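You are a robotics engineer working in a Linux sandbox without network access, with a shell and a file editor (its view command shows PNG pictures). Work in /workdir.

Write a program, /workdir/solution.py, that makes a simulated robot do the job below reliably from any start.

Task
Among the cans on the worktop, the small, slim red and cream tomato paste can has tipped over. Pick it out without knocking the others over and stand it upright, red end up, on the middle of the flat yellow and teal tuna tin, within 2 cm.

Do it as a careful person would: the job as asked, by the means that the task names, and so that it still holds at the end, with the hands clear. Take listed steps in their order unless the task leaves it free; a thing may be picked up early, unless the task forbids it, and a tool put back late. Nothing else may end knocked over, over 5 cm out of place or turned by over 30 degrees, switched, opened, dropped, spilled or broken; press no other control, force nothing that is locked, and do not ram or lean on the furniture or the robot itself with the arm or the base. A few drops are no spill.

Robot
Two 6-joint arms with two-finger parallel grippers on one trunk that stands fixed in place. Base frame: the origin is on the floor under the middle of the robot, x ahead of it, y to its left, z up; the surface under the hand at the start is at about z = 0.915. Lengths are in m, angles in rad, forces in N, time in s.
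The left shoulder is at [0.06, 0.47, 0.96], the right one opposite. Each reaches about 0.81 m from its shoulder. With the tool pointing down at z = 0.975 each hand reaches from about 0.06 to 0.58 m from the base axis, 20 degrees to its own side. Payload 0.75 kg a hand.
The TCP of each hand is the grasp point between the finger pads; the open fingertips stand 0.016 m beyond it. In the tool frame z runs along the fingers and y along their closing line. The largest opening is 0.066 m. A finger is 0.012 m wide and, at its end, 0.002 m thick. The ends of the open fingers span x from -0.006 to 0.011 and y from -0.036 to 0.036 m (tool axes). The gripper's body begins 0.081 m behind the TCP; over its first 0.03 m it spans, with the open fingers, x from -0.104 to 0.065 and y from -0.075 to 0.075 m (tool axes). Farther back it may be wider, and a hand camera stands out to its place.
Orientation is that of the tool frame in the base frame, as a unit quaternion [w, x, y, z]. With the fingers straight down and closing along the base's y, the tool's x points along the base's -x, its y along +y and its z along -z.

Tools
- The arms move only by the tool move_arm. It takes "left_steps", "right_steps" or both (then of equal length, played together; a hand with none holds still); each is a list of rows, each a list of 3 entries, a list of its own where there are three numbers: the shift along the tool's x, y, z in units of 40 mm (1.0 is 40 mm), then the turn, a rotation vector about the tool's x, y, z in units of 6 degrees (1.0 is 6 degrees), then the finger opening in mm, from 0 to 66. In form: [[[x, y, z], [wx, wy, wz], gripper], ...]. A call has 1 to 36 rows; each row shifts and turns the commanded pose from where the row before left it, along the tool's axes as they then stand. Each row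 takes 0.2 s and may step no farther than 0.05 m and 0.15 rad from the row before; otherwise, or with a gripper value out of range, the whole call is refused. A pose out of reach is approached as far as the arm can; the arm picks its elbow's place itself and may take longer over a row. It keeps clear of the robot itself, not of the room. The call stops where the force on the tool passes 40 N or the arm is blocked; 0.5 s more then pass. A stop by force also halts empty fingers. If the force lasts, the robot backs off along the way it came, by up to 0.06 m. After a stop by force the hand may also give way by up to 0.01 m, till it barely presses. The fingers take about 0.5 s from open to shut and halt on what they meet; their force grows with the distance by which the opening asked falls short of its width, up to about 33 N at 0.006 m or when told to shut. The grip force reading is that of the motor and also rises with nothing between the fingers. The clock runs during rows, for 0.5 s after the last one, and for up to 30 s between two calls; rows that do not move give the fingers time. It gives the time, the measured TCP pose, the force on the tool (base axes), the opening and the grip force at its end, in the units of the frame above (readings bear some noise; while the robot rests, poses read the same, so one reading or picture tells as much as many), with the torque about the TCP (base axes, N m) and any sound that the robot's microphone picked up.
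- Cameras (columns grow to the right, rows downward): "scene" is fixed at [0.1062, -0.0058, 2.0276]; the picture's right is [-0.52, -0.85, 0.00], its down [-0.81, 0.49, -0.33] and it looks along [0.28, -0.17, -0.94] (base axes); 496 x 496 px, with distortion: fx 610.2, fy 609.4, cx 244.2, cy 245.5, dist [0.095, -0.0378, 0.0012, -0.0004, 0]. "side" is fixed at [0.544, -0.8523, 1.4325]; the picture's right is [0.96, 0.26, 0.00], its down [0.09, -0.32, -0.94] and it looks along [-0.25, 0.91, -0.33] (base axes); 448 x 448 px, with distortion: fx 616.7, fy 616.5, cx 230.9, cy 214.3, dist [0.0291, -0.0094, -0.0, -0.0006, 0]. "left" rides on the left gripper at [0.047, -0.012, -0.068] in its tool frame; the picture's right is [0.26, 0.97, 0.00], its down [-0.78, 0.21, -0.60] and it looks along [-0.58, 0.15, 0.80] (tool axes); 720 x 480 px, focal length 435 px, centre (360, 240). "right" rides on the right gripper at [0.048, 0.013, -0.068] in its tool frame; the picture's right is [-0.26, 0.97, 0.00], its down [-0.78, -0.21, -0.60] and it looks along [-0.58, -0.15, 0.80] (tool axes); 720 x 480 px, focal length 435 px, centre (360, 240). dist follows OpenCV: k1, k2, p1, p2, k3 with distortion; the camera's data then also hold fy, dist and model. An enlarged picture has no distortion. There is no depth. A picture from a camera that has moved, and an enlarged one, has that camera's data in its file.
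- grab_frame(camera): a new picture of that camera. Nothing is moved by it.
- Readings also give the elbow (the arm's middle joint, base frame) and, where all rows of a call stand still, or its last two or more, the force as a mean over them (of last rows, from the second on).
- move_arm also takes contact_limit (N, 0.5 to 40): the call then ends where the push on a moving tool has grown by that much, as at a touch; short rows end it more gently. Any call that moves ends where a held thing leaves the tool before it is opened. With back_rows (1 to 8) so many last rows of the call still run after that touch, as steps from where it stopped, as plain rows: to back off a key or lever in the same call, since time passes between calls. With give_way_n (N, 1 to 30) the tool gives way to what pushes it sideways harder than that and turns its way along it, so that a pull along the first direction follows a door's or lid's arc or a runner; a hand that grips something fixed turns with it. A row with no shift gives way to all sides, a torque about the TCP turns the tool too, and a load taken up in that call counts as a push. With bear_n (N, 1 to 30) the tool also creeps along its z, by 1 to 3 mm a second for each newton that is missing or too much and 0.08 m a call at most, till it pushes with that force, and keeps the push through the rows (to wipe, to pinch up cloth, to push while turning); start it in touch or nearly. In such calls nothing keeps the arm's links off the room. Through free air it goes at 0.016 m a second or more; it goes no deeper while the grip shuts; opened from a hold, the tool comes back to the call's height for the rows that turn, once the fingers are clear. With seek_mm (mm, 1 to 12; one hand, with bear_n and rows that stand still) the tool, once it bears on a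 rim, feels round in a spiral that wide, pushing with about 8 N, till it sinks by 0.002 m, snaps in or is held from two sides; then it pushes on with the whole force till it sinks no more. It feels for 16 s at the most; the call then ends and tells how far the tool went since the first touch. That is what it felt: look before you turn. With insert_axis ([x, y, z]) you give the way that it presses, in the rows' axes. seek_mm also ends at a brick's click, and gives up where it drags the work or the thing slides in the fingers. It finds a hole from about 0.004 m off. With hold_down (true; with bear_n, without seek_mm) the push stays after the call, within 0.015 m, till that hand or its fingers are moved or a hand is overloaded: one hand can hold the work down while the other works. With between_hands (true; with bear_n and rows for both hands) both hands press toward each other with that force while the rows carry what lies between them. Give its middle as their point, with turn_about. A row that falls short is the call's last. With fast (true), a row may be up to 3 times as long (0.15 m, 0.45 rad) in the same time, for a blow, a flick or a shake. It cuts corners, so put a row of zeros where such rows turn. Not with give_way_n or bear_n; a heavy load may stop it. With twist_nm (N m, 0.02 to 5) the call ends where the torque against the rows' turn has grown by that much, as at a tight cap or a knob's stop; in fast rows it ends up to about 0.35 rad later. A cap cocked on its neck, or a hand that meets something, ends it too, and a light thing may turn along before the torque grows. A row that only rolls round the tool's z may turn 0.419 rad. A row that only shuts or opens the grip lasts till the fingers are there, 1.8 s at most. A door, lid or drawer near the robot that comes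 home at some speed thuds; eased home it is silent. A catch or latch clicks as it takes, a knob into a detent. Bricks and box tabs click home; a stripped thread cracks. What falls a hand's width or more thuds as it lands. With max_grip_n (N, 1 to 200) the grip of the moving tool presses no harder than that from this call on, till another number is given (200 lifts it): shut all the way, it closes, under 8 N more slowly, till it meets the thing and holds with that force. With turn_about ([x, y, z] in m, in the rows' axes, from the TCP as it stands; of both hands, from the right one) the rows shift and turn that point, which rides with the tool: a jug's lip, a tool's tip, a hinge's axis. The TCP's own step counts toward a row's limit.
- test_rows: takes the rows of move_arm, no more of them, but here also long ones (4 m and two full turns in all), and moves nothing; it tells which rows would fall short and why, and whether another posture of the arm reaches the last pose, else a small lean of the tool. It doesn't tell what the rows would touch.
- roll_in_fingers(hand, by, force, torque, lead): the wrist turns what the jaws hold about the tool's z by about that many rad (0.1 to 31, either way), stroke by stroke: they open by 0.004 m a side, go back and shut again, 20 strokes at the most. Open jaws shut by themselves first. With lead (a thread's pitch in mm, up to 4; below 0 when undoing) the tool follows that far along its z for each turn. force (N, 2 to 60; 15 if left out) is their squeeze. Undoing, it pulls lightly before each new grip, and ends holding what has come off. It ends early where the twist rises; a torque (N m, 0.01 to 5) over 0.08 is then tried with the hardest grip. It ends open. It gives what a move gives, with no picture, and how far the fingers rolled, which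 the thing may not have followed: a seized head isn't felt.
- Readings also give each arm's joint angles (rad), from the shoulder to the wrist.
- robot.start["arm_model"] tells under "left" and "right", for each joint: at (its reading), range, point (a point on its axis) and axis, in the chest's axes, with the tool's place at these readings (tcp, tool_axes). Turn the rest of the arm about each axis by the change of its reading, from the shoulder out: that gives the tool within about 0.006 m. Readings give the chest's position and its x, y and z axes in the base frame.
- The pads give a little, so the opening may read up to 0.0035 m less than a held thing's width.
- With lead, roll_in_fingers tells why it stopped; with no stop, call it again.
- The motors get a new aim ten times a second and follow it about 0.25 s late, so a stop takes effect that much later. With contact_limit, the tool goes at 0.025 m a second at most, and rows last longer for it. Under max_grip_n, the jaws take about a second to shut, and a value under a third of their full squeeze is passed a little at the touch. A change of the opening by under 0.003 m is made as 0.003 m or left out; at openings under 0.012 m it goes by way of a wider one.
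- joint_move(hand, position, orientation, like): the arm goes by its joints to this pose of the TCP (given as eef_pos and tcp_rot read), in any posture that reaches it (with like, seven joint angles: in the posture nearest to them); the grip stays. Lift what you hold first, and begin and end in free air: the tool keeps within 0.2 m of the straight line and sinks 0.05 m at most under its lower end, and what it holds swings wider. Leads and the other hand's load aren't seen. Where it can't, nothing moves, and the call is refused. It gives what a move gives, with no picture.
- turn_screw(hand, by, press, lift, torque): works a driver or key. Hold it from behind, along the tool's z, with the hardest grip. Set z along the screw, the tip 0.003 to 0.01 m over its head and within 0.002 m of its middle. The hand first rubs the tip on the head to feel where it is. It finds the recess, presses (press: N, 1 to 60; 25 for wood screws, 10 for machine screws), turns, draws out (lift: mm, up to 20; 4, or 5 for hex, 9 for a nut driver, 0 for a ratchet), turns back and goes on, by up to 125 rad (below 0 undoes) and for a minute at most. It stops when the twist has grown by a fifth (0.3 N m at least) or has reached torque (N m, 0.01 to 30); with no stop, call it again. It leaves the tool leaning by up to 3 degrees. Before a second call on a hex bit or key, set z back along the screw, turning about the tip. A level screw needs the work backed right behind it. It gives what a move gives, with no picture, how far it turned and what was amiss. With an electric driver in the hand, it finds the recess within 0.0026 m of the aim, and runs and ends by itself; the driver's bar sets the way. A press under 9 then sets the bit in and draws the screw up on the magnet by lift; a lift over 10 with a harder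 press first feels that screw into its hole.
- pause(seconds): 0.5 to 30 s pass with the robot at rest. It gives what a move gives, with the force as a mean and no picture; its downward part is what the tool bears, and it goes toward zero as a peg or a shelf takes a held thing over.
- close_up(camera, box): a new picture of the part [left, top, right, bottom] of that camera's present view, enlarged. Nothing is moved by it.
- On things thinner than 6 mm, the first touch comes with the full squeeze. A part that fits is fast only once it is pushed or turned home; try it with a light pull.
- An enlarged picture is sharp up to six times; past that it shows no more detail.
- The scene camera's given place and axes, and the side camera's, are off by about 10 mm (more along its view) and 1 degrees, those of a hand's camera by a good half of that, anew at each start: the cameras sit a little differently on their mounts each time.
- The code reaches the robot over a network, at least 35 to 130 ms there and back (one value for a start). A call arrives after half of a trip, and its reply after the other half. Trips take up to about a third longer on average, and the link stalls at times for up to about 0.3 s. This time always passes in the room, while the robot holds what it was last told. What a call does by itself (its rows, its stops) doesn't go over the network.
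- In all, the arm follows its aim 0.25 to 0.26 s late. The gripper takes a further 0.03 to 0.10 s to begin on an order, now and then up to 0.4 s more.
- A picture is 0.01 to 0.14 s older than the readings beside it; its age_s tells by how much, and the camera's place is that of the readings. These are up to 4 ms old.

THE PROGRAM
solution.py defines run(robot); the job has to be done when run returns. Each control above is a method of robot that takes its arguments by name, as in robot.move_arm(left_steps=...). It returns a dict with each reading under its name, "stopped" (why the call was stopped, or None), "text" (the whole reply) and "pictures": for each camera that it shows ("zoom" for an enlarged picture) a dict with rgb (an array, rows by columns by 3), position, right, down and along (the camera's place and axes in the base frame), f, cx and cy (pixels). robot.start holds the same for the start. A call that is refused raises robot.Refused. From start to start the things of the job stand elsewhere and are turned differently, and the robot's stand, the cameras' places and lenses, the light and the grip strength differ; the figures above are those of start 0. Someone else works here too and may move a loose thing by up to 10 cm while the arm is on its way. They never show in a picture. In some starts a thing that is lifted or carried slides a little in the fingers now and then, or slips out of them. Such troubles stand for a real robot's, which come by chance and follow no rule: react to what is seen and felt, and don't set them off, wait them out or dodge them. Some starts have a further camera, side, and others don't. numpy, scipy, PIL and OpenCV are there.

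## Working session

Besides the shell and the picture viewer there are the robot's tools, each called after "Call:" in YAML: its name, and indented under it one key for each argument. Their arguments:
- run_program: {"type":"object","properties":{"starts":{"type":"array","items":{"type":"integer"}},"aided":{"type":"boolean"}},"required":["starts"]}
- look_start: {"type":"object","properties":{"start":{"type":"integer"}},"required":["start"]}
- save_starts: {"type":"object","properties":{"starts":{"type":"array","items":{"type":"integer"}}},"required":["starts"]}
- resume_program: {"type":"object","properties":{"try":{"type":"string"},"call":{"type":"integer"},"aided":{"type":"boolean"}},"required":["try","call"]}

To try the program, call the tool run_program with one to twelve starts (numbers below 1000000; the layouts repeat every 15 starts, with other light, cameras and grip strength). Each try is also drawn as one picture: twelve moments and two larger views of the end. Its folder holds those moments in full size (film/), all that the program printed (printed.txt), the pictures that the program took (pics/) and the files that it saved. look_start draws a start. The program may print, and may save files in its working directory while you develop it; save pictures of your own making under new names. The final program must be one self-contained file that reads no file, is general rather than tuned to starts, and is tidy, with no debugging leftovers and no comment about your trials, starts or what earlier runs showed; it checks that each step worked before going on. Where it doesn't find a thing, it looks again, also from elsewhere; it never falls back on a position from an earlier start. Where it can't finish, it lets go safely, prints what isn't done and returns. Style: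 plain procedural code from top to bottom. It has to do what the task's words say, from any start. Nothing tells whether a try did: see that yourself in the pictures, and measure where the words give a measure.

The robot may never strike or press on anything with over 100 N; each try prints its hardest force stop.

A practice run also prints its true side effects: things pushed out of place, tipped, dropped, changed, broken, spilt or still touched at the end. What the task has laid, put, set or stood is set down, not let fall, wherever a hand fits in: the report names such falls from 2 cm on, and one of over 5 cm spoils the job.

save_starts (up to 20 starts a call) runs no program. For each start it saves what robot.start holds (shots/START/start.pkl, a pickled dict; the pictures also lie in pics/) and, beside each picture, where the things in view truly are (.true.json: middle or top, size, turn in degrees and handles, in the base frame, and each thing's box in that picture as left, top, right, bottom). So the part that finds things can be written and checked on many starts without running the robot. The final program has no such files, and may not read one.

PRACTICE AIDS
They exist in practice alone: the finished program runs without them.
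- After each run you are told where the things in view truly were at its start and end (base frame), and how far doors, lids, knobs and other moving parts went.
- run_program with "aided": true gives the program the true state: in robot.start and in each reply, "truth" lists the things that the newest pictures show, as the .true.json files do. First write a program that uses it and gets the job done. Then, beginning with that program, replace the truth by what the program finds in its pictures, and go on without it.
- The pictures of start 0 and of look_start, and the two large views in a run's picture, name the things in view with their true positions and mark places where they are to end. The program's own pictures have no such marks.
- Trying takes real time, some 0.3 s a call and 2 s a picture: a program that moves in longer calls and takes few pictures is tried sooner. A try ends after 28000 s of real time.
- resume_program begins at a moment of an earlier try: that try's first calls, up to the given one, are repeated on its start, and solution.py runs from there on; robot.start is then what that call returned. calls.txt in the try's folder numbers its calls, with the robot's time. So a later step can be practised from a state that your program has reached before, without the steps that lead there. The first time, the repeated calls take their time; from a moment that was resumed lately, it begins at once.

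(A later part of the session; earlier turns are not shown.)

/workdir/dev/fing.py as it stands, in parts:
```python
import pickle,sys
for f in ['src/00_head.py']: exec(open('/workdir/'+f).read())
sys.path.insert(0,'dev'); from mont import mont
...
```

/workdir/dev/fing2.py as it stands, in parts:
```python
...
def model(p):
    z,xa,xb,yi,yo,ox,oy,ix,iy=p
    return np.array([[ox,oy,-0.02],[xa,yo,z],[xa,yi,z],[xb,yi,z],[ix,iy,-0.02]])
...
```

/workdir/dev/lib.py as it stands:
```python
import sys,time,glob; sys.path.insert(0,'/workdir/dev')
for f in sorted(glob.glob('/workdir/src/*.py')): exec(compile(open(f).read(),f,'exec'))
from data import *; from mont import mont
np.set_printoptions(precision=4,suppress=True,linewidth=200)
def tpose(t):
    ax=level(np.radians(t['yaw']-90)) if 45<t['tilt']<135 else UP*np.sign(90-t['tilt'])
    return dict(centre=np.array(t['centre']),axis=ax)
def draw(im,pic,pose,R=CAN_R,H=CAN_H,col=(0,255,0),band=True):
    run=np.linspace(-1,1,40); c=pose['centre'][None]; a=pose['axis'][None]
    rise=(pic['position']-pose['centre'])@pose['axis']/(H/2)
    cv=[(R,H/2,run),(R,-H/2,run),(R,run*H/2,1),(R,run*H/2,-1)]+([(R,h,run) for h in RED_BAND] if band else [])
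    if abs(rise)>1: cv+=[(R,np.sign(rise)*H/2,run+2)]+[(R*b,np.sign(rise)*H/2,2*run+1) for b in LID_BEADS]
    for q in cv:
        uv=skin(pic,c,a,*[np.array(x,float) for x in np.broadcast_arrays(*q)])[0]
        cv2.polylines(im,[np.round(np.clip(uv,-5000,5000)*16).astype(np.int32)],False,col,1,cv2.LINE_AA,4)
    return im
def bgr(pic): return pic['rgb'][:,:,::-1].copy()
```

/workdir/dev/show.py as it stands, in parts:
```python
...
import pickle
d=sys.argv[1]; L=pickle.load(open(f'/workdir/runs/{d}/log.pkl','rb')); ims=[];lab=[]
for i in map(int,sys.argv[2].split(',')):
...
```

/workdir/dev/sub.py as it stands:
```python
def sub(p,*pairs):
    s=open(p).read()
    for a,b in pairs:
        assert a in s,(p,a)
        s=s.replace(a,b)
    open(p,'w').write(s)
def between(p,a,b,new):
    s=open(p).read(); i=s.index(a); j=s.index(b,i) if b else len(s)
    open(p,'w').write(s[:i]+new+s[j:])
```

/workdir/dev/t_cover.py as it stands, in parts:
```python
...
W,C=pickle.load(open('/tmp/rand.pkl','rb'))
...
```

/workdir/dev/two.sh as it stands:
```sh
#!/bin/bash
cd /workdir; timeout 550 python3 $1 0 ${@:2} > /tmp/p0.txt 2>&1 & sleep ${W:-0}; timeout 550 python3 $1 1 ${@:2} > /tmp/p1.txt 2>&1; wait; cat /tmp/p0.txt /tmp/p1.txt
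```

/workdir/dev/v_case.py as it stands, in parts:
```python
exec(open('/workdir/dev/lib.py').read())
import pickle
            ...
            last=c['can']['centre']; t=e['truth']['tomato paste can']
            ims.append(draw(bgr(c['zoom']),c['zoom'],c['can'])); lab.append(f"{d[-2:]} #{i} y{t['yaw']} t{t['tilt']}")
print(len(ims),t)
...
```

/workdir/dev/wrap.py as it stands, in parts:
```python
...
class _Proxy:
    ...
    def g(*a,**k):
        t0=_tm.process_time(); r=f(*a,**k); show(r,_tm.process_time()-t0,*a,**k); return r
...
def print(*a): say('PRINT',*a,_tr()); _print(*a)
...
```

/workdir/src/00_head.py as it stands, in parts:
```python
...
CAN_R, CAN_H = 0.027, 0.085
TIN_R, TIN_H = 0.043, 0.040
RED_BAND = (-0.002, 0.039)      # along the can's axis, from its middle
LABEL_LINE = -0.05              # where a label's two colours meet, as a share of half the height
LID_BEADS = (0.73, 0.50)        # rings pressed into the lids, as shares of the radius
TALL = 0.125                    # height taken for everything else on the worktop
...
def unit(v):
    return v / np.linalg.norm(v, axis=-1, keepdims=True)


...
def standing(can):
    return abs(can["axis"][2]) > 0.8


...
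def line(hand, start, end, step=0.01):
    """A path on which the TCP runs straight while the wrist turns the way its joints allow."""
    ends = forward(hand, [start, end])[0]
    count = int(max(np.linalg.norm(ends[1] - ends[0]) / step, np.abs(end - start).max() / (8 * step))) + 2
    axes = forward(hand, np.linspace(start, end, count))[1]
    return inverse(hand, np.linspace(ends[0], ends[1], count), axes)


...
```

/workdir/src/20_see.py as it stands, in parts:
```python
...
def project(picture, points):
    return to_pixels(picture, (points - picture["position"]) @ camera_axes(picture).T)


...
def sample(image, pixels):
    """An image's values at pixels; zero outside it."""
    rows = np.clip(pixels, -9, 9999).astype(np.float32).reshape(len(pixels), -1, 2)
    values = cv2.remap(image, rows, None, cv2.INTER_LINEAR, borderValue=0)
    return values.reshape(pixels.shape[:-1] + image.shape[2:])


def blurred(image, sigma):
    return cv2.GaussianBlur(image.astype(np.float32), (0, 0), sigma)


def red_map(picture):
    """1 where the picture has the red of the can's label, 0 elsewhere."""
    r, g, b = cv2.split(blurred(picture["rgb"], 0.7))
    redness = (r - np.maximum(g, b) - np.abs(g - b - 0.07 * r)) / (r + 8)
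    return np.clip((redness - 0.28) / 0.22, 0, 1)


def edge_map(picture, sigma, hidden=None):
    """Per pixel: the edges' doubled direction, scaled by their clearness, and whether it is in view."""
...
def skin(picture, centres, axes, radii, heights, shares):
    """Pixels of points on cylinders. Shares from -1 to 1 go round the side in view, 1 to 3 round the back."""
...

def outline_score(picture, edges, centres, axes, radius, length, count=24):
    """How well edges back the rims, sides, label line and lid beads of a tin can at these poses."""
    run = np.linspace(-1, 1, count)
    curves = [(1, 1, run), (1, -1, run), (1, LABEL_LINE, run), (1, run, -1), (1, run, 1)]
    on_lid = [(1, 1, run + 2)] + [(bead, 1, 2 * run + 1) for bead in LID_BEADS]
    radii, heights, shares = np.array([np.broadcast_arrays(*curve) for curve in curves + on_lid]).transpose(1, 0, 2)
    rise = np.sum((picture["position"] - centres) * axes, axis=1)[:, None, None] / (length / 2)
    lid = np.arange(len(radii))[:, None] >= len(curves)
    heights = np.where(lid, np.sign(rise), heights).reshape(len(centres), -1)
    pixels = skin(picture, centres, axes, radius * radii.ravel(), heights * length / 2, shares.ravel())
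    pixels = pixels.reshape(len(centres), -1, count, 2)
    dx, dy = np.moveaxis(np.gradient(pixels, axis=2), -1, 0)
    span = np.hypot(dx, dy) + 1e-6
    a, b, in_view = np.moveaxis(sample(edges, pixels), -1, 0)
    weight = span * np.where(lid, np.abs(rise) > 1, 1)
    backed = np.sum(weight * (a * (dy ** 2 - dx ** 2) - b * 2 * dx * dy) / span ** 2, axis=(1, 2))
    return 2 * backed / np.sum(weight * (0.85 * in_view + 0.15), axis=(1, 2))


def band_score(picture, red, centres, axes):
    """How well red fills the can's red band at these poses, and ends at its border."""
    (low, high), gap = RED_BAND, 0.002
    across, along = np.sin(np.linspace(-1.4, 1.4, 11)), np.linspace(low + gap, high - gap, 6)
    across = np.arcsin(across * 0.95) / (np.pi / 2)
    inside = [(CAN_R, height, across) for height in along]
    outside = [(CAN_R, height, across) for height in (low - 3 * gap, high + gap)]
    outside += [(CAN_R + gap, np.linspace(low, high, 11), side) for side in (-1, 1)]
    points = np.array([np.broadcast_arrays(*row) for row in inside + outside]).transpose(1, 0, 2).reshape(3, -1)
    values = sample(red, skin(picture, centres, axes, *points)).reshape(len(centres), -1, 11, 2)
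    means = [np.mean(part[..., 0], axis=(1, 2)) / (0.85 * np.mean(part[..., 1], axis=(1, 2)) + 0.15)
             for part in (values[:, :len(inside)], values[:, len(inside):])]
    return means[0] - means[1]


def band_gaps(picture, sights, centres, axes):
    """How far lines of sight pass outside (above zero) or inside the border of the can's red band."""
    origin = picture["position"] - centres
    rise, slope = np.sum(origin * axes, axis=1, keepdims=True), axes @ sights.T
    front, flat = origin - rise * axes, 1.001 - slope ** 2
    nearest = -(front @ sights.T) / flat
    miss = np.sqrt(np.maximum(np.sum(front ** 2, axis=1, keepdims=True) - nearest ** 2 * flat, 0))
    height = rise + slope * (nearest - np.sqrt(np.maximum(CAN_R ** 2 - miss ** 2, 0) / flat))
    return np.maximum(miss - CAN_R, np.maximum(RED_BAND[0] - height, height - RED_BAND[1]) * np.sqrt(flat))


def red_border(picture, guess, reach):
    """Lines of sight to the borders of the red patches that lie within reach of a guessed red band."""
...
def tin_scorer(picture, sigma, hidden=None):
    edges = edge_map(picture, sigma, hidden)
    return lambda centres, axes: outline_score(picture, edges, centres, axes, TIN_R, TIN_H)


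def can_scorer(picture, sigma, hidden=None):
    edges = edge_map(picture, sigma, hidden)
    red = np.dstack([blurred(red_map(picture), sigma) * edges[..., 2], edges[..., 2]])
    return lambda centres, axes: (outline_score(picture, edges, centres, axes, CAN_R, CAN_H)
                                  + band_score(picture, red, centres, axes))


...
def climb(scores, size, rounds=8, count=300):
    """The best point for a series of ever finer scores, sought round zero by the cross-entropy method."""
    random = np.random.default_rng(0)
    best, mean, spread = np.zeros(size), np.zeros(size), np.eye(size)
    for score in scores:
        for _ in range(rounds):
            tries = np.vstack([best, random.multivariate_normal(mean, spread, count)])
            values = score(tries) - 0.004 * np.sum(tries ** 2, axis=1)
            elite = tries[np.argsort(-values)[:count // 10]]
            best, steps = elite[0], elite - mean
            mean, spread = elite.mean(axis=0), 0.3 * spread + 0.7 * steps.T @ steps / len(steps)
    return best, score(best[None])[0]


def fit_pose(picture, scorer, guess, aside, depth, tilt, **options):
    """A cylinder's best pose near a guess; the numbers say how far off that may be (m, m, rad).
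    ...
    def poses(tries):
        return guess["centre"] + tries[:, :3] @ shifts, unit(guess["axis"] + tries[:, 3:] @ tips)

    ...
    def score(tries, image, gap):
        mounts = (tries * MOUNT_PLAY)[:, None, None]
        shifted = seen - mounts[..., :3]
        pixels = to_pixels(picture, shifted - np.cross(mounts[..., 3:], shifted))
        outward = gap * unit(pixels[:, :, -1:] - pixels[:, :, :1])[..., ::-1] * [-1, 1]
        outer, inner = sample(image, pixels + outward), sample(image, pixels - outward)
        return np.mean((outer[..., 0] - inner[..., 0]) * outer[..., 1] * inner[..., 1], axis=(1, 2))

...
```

View /workdir/pics/m.png

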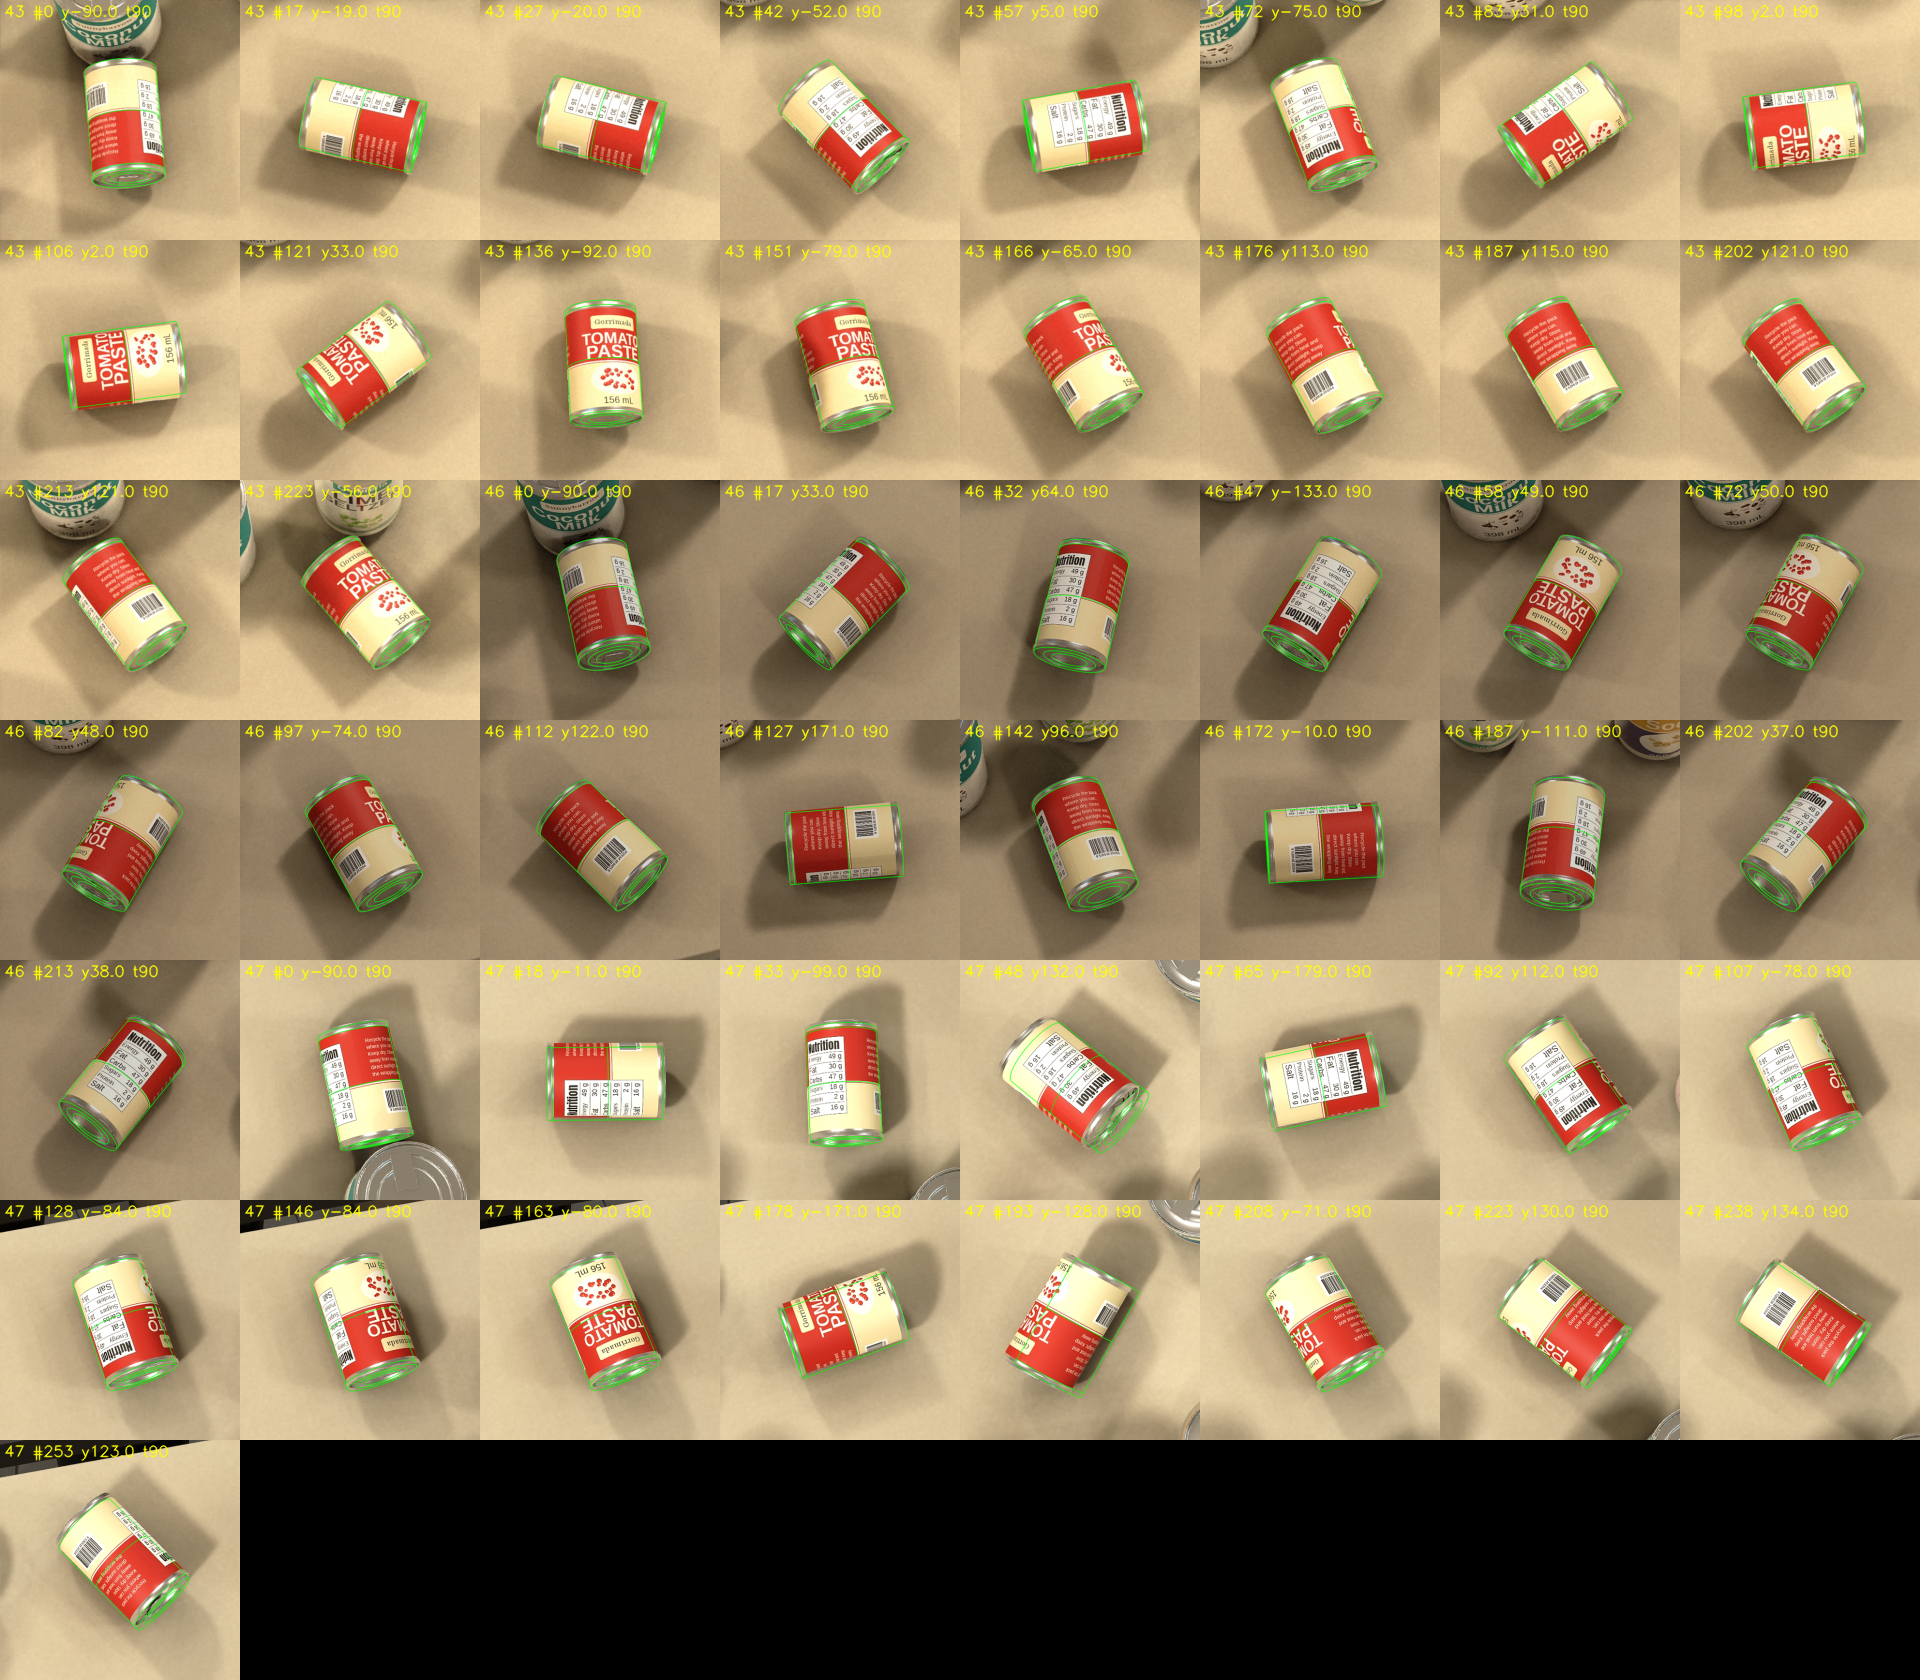

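```bash
cd /workdir && cat > dev/show2.py <<'E'
exec(open('/workdir/dev/lib.py').read())
import pickle
ims=[];lab=[]
for a in sys.argv[1:]:
    d,idx=a.split(':'); L=pickle.load(open(f'/workdir/runs/{d}/log.pkl','rb'))
    for i in map(int,idx.split(',')):
        e=L[i]; im=bgr(e['pic'])
        for f in e['fits']:
            cam=dict(f['cam']); draw(im,cam,f['guess'],col=(255,0,0))
            if f['pose'] is not None: draw(im,cam,f['pose'])
        ims.append(cv2.resize(im,(480,320),interpolation=cv2.INTER_AREA)); cv2.putText(ims[-1],f"{d[-2:]} #{i}",(5,20),0,0.7,(0,255,255),2)
while len(ims)%4: ims.append(ims[0]*0)
cv2.imwrite('pics/m.png',np.vstack([np.hstack(ims[i:i+4]) for i in range(0,len(ims),4)]))
E
python3 dev/show2.py 026_start43:102,105,210,212 026_start46:218,146,147,148 026_start47:69,70,112,145,162,76 024_start43:92,120; sed -n '/ 47[0-9]\.[0-9] /p;/ 46[0-9]\.[0-9] /p' runs/026_start46/out.txt | cut -c1-130
```

```text
 462.4 #141 near 2.53 [0.4328 0.0143 0.936 ] [ 1.   0.1 -0. ] d [ 5 -1  1]
 469.5 SURVEY [0.4047 0.0025 0.942 ] [0.99 0.1  0.  ]
 475.8 #146 near 1.95 [ 0.4247 -0.0059  0.8963] [ 0.99  0.1  -0.08] d [ 20  -8 -46]
 479.3 #147 near 1.98 [0.4275 0.0137 0.9373] [0.99 0.11 0.03] d [ 3 20 41]
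 479.3 #148 near 2.02 [0.4282 0.0144 0.9378] [0.99 0.13 0.05] d [ 4 20 41]
 479.3 PRINT Starting over: the can is not where it was. TRUE [0.428, 0.015, 0.942] tilt 90 tin [0.341, -0.18, 0.935]
```

View /workdir/pics/m.png

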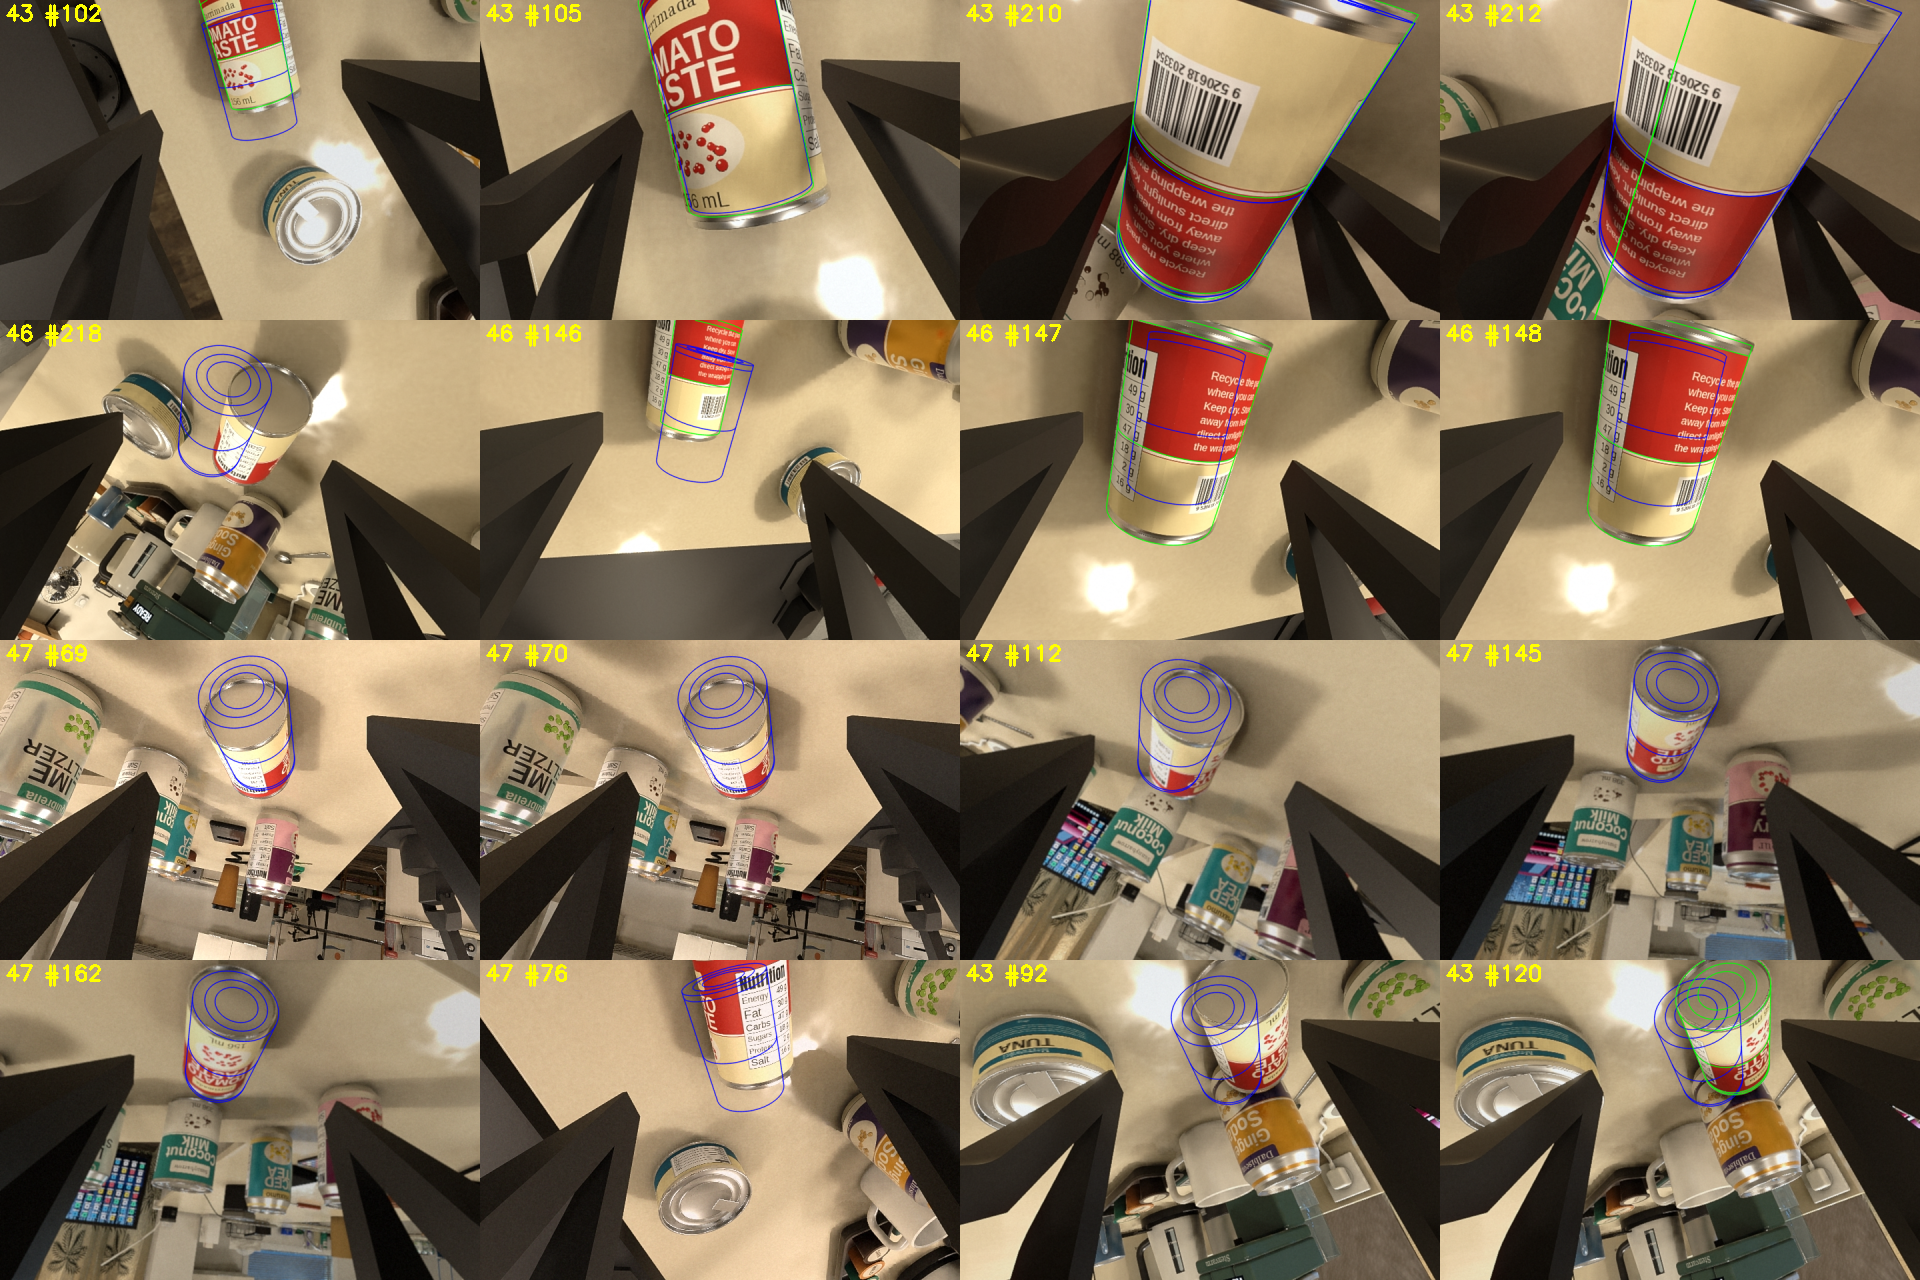

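```bash
cd /workdir
cat > dev/unwrap.py <<'E'
exec(open('/workdir/dev/lib.py').read())
import pickle
def cases(pat='026_*'):
    for d in sorted(glob.glob('/workdir/runs/'+pat)):
        L=pickle.load(open(d+'/log.pkl','rb')); last=None
        for i,e in enumerate(L):
            if 'case' in e:
                c=e['case']
                if last is not None and np.linalg.norm(c['can']['centre']-last)<0.002: continue
                last=c['can']['centre']; yield d[-2:],i,e
H=np.arange(0.0425,-0.04251,-0.0005); A=np.arange(-55,56)
S=[]
for n,i,e in cases():
    if n=='46': continue
    z=e['case']['zoom']
    def sc(p,s):
        ed=edge_map(p,s); return lambda c,a: outline_score(p,ed,c,a,CAN_R,CAN_H)
    p=fit_pose(z,sc,e['case']['can'],0.002,0.006,0.02)
    if p['score']<0.7: continue
    f=z['position']-p['centre']; f=unit(f-(f@p['axis'])*p['axis']); s=np.cross(p['axis'],f); a=np.radians(A)
    P=p['centre']+H[:,None,None]*p['axis']+0.0265*(np.cos(a)[:,None]*f+np.sin(a)[:,None]*s)
    uv=project(z,P); S.append((sample(z['rgb'].astype(np.float32),uv),sample(red_map(z),uv)))
print(len(S))
T=np.zeros((len(H),360,4)); W=np.zeros(360); w=np.cos(np.radians(A*1.5))**2
def feat(g): g=np.log(g+20); return blurred(g,1)-blurred(g,5)
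def add(k,sh): T[:,(A+sh)%360]+=np.dstack(S[k])*w[None,:,None]; W[(A+sh)%360]+=w
add(0,0); left=list(range(1,len(S))); F=[feat(s[0][...,1]) for s in S]
while left:
    M=T[...,1]/(W+1e-6); M[:,W<0.05]=M[:,W>=0.05].mean(axis=1,keepdims=True); M=feat(np.tile(M,(1,3)))[:,360:720]; best=(-1,)
    for k in left:
        f=F[k]-F[k].mean(axis=1,keepdims=True)
        for sh in range(360):
            ok=W[(A+sh)%360]>0.2
            if ok.sum()<55: continue
            m=M[:,(A+sh)%360][:,ok]; m=m-m.mean(axis=1,keepdims=True); g=f[:,ok]; c=(m*g).sum()/np.sqrt((m*m).sum()*(g*g).sum())
            best=max(best,(c,k,sh))
    add(*best[1:]); left.remove(best[1]); print('%.2f'%best[0],best[2],end='; ')
T/=W[None,:,None]+1e-6; np.save('dev/label.npy',T)
im=np.vstack([T[...,2::-1],np.repeat(T[...,3:]*255,3,2)]).astype(np.uint8); im=cv2.resize(im,None,fx=4,fy=3,interpolation=cv2.INTER_CUBIC)
for a in range(0,360,20): cv2.putText(im,str(a),(a*4,12),0,0.4,(255,0,0)); cv2.line(im,(a*4,14),(a*4,22),(255,0,0))
for h in range(-40,41,10): y=int((42.5-h)*6); cv2.putText(im,str(h),(0,y+4),0,0.4,(255,0,0))
cv2.imwrite('pics/m.png',im)
E
python3 dev/unwrap.py
```

```text
32
0.92 357; 0.93 0; 0.92 339; 0.93 333; 0.91 20; 0.90 309; 0.90 319; 0.88 35; 0.88 296; 0.87 308; 0.87 46; 0.86 280; 0.88 273; 0.85 47; 0.83 17; 0.83 258; 0.86 262; 0.83 235; 0.92 222; 0.90 217; 0.94 177; 0.88 143; 0.92 144; 0.91 123; 0.92 126; 0.90 121; 0.90 123; 0.78 96; 0.69 77; 0.53 75; 0.30 80; 
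```

View /workdir/pics/m.png

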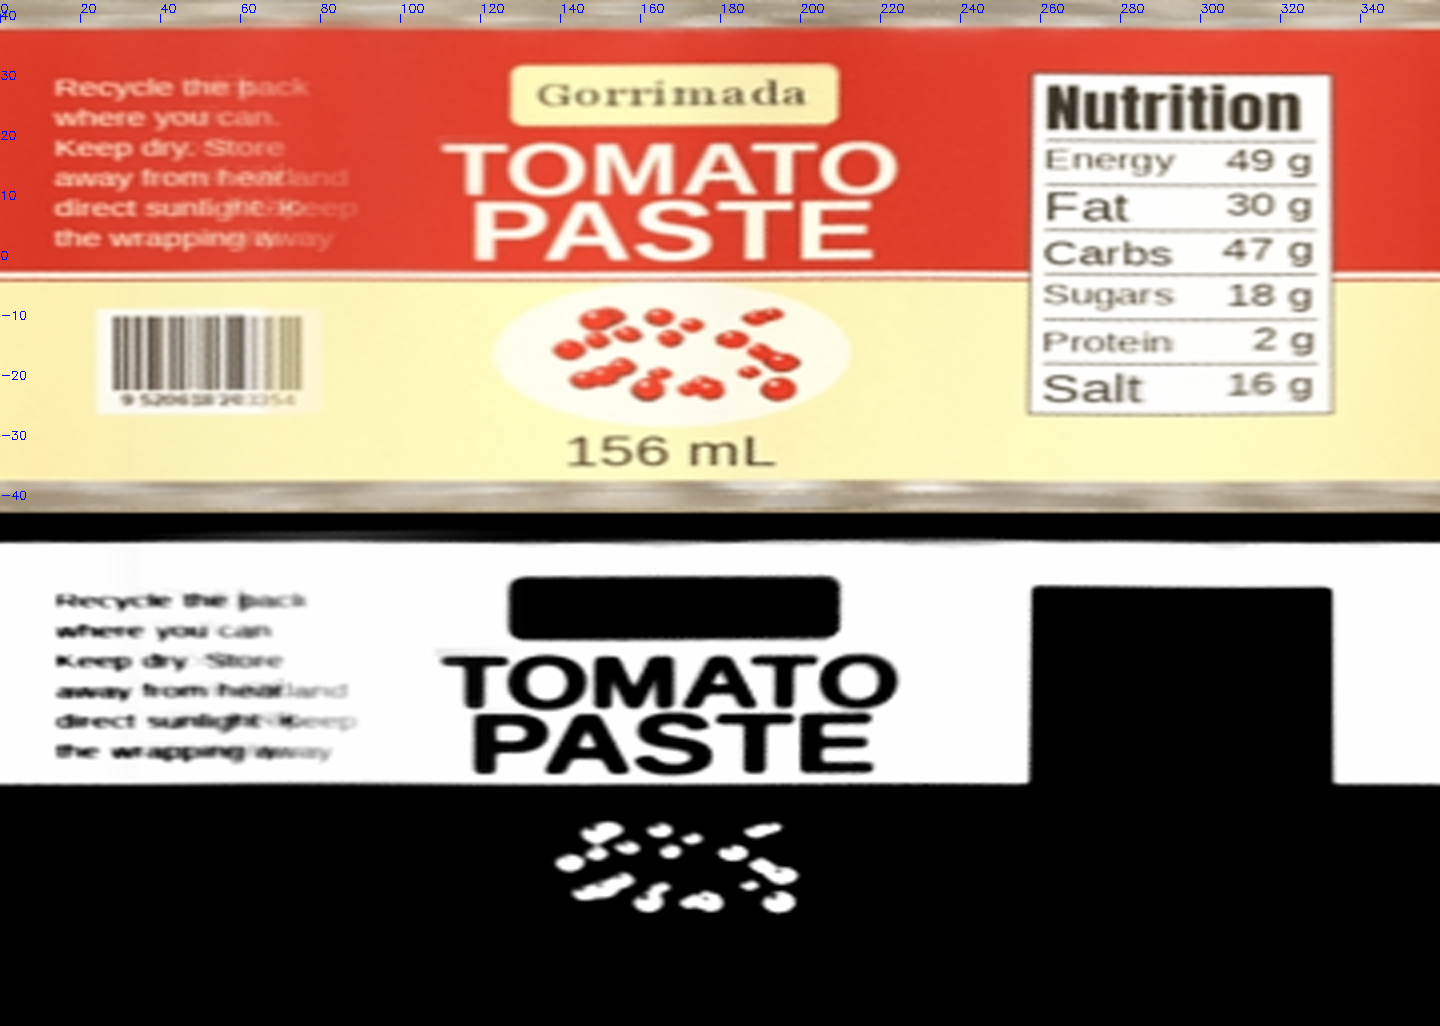

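```bash
cd /workdir
cp -r src src_bak5
cat > dev/mk_near.py <<'E'
exec(open('/workdir/dev/lib.py').read())
import pickle
out=[]
for d in sorted(glob.glob('runs/02[1-6]_*')):
    if '025' in d: continue
    try: L=pickle.load(open(d+'/log.pkl','rb'))
    except FileNotFoundError: continue
    for i,e in enumerate(L):
        F=[f for f in e['fits'] if f['kind']=='near']
        if not F: continue
        f=F[0]; H=[g for g in e['fits'] if g['kind']=='inhand']
        t=e['truth']['tomato paste can']
        if t and 45<t['tilt']<135 and not H and standing(f['guess']): continue
        out.append(dict(name=f"{d[5:]}:{i}",pic=dict(f['cam'],rgb=e['pic']['rgb']),guess=f['guess'],args=f['args'],old=f['pose'],held=H[0] if H else None,t=e['t'],truth=t))
print(len(out),sum(o['name'].startswith('026') for o in out),sum(o['old'] is None for o in out))
keep=[o for k,o in enumerate(out)]
pickle.dump(keep,open('/tmp/near.pkl','wb'))
E
python3 dev/mk_near.py; ls -la /tmp/near.pkl; free -g
```

```text
1010 432 46
-rw-r--r-- 1 agent agent 1048108416 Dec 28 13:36 /tmp/near.pkl
               total        used        free      shared  buff/cache   available
Mem:               3           0           2           0           1           3
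Swap:              0           0           0
```

```bash
cd /workdir && python3 - <<'E'
import pickle,os
os.makedirs('/tmp/near',exist_ok=True)
for k,o in enumerate(pickle.load(open('/tmp/near.pkl','rb'))): pickle.dump(o,open('/tmp/near/%04d.pkl'%k,'wb'))
os.remove('/tmp/near.pkl')
E
python3 - <<'E'
exec(open('dev/sub.py').read())
sub('src/00_head.py',("""RED_BAND = (-0.002, 0.039)      # along the can's axis, from its middle
LABEL_LINE = -0.05              # where a label's two colours meet, as a share of half the height
""","""RED_BAND = (-0.0023, 0.0383)    # along the can's axis, from its middle
# The can's label, unrolled. Each field: from and to (degrees round the can), from and to (along it), share of red.
LABEL = [(0, 360, *RED_BAND, 1.0), (14, 85, 0.001, 0.030, 0.75), (127, 210, 0.021, 0.032, 0.0),
         (114, 222, 0.0, 0.019, 0.42), (138, 200, -0.024, -0.009, 0.3), (257, 333, -0.026, 0.030, 0.0)]
CAN_LINES, TIN_LINES = (-0.89, -0.05, 0.89), (-0.05,)    # edges round the labels, as shares of half the height
"""))
sub('src/20_see.py',
("def outline_score(picture, edges, centres, axes, radius, length, count=24):\n    \"\"\"How well edges back the rims, sides, label line and lid beads of a tin can at these poses.\"\"\"",
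 "def outline_score(picture, edges, centres, axes, radius=CAN_R, length=CAN_H, lines=CAN_LINES, count=24):\n    \"\"\"How well edges back the rims, sides, label lines and lid beads of a tin can at these poses.\"\"\""),
("    curves = [(1, 1, run), (1, -1, run), (1, LABEL_LINE, run), (1, run, -1), (1, run, 1)]\n",
 "    curves = [(1, height, run) for height in (-1, *lines, 1)] + [(1, run, -1), (1, run, 1)]\n"),
("centres, axes, TIN_R, TIN_H)","centres, axes, TIN_R, TIN_H, TIN_LINES)"),
("centres, axes, CAN_R, CAN_H)","centres, axes)"),
("band_score(picture, red, centres, axes))","label_score(picture, red, centres, axes))"),
("            values = score(tries) - 0.004 * np.sum(tries ** 2, axis=1)\n",
 "            far = np.linalg.norm(tries, axis=1)\n            values = score(tries) - 0.004 * far ** 2 - np.maximum(far - 4, 0)\n"))
between('src/20_see.py','def band_score','def band_gaps','''def label_red(angles, heights):
    """The share of red that the can's label has at these places."""
    red = np.zeros(np.broadcast(angles, heights).shape)
    for first, last, low, high, share in LABEL:
        red[(angles % 360 >= first) & (angles % 360 < last) & (heights > low) & (heights < high)] = share
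    return red


def label_score(picture, red, centres, axes):
    """How well red matches the can's label at these poses, at whichever roll suits best, and ends at its border."""
    (low, high), gap = RED_BAND, 0.002
    angles, heights = np.reshape(np.meshgrid(np.linspace(-72, 72, 13), np.linspace(-0.0235, 0.0355, 11)), (2, -1))
    rolled = ndimage.uniform_filter1d(label_red(angles + np.arange(0, 360, 3)[:, None], heights), 3, 0, mode="wrap")
    off_axis = np.linalg.norm(np.cross(picture["position"] - centres, axes), axis=1, keepdims=True)
    half = np.arccos(np.minimum(CAN_R / off_axis, 0.99))
    weight = np.maximum(np.cos(np.radians(angles)) - np.cos(half), 0) ** 0.5
    seen, in_view = np.moveaxis(sample(red, skin(picture, centres, axes, CAN_R, heights, np.radians(angles) / half)), -1, 0)
    sizes = (weight * (0.85 * in_view + 0.15)) @ rolled.T ** 2 + np.sum(weight * seen ** 2, axis=1, keepdims=True)
    match = np.max(2 * (weight * seen) @ rolled.T / (sizes + 0.1), axis=1)

    run = np.linspace(-1, 1, 11)
    outside = [(CAN_R, height, 0.8 * run) for height in (low - 3 * gap, high + gap)]
    outside += [(CAN_R + gap, np.linspace(low, high, 11), side) for side in (-1, 1)]
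    points = np.array([np.broadcast_arrays(*row) for row in outside]).transpose(1, 0, 2).reshape(3, -1)
    spilt, in_view = sample(red, skin(picture, centres, axes, *points)).mean(axis=1).T
    return match - spilt / (0.85 * in_view + 0.15)


''')
E
cat > dev/t_near.py <<'E'
exec(open('/workdir/dev/lib.py').read())
import pickle,os
def variants(o):
    pic,g,(aside,tilt)=o['pic'],o['guess'],o['args']
    rough=fit_pose(pic,can_scorer,g,aside,aside,tilt)
    s=red_border(pic,rough,0.015)
    fine=fit_pose(pic,near_can_scorer,dict(g,centre=rough['centre']),0.006,0.015,1.3*tilt,sights=s,distance=np.linalg.norm(rough['centre']-pic['position']))
    fine['look']=can_scorer(pic,2.0)(fine['centre'][None],fine['axis'][None])[0]
    return dict(rough=rough,fine=fine)
R={}
F=sorted(glob.glob('/tmp/near/*.pkl'))
for f in F[int(sys.argv[1])::2]:
    o=pickle.load(open(f,'rb'))
    if not any(o['name'].startswith(p) for p in sys.argv[3].split(',')): continue
    t=time.process_time(); R[f]=dict(variants(o),dt=time.process_time()-t,**{k:o[k] for k in('name','guess','old','args','held','t')},cam=o['pic']['position'])
    pickle.dump(R,open(f'/tmp/res_{sys.argv[2]}_{sys.argv[1]}.pkl','wb'))
print(len(R),np.mean([r['dt'] for r in R.values()]))
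E
export OMP_NUM_THREADS=1 OPENBLAS_NUM_THREADS=1; time dev/two.sh dev/t_near.py a 026
```

```text
216 1.100728363925926
216 1.100081898523148
real	4m5.317s
user	7m57.743s
sys	0m1.700s
```

```bash
cd /workdir && cat > dev/c_near.py <<'E'
exec(open('/workdir/dev/lib.py').read())
import pickle
R={}
for p in (0,1): R.update(pickle.load(open(f'/tmp/res_{sys.argv[1]}_{p}.pkl','rb')))
K=sorted(R); keys=[k for k in R[K[0]] if isinstance(R[K[0]][k],dict) and 'score' in R[K[0]][k] and k not in('old','held','guess')]
def err(a,b,cam):
    d=a['centre']-b['centre']; s=unit(b['centre']-cam); return np.linalg.norm(d-(d@s)*s)*1000,d@s*1000,np.degrees(np.arccos(min(1,a['axis']@b['axis'])))
for kind,sel in (('far',lambda r:r['args'][0]>0.0135 and not r['held']),('near',lambda r:r['args'][0]<=0.0135 and not r['held']),('held',lambda r:r['held'])):
    S=[R[k] for k in K if sel(R[k])]; print(kind,len(S),'old none',sum(r['old'] is None for r in S))
    for key in keys:
        ref=lambda r: r['guess'] if kind!='far' else r['old']
        E=np.array([err(r[key],ref(r),r['cam']) for r in S if ref(r) and r[key]])
        print('  ',key,'vs','old' if kind=='far' else 'guess','bias %.1f'%np.median(E[:,1]),'p50',np.percentile(np.abs(E),50,0).round(1),'p90',np.percentile(np.abs(E),90,0).round(1),'max',np.abs(E).max(0).round(1),'score p0,5,50',np.percentile([r[key]['score'] for r in S if r[key]],[0,5,50]).round(2),'none',sum(not r[key] for r in S))
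    if kind!='far':
        E=np.array([err(r['old'],r['guess'],r['cam']) for r in S if r['old']]); print('   old vs guess bias %.1f'%np.median(E[:,1]),'p50',np.percentile(np.abs(E),50,0).round(1),'p90',np.percentile(np.abs(E),90,0).round(1),'max',np.abs(E).max(0).round(1))
bad=[]
for k in K:
    r=R[k]; a,b=r[keys[0]],r[keys[-1]]; dist=np.linalg.norm(r['guess']['centre']-r['cam'])
    e=err(a,b,r['cam']) if a and b else (99,99,99)
    if e[0]>3 or abs(e[1])>0.05*dist*1000 or e[2]>7: bad.append((max(e[0]/3,abs(e[1])/50/dist,e[2]/7),k,e))
bad.sort(reverse=True); print(len(bad)); ims=[]
for _,k,e in bad[:16]:
    r=R[k]; o=pickle.load(open(k,'rb')); im=bgr(o['pic'])
    for key,c in((keys[0],(255,0,0)),(keys[-1],(0,255,0))):
        if r[key]: draw(im,o['pic'],r[key],col=c)
    im=cv2.resize(im,(480,320),interpolation=cv2.INTER_AREA); cv2.putText(im,f"{k[-8:-4]} {r['name']} {np.round(e).astype(int)}",(5,20),0,0.55,(0,255,255),2); ims.append(im)
while len(ims)%4: ims.append(ims[0]*0)
if ims: cv2.imwrite('pics/m.png',np.vstack([np.hstack(ims[i:i+4]) for i in range(0,len(ims),4)]))
E
python3 dev/c_near.py a
```

```text
far 98 old none 16
   rough vs old bias 0.9 p50 [0.7 3.4 2.2] p90 [2.3 8.8 6.1] max [ 7.3 56.7  8.4] score p0,5,50 [1.51 1.57 1.75] none 0
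   fine vs old bias -0.4 p50 [0.2 0.5 0.5] p90 [0.7 2.3 1.1] max [ 7.  57.1  7.4] score p0,5,50 [0.36 0.5  0.69] none 0
near 143 old none 1
   rough vs guess bias -0.4 p50 [1.5 2.4 1.7] p90 [4.2 7.6 3.6] max [ 9.1 49.9  7.1] score p0,5,50 [1.22 1.64 1.84] none 0
   fine vs guess bias -0.3 p50 [1.5 1.3 1. ] p90 [4.3 4.8 2.3] max [ 8.9 50.2  9.5] score p0,5,50 [0.39 0.47 0.7 ] none 0
   old vs guess bias 0.2 p50 [1.5 1.2 0.7] p90 [4.5 5.3 2.7] max [ 8.6 49.4  8. ]
held 191 old none 14
   rough vs guess bias -0.3 p50 [0.8 0.7 0.9] p90 [2.1 3.  2.1] max [10.7 27.8  7.8] score p0,5,50 [1.45 1.61 1.78] none 0
   fine vs guess bias -0.3 p50 [0.8 0.6 0.6] p90 [4.5 7.1 3.5] max [13.1 54.9 12.6] score p0,5,50 [0.17 0.37 0.65] none 0
   old vs guess bias -0.1 p50 [0.6 0.5 0.5] p90 [1.8 1.9 2.1] max [16.8 66.8  5.7]
34
```

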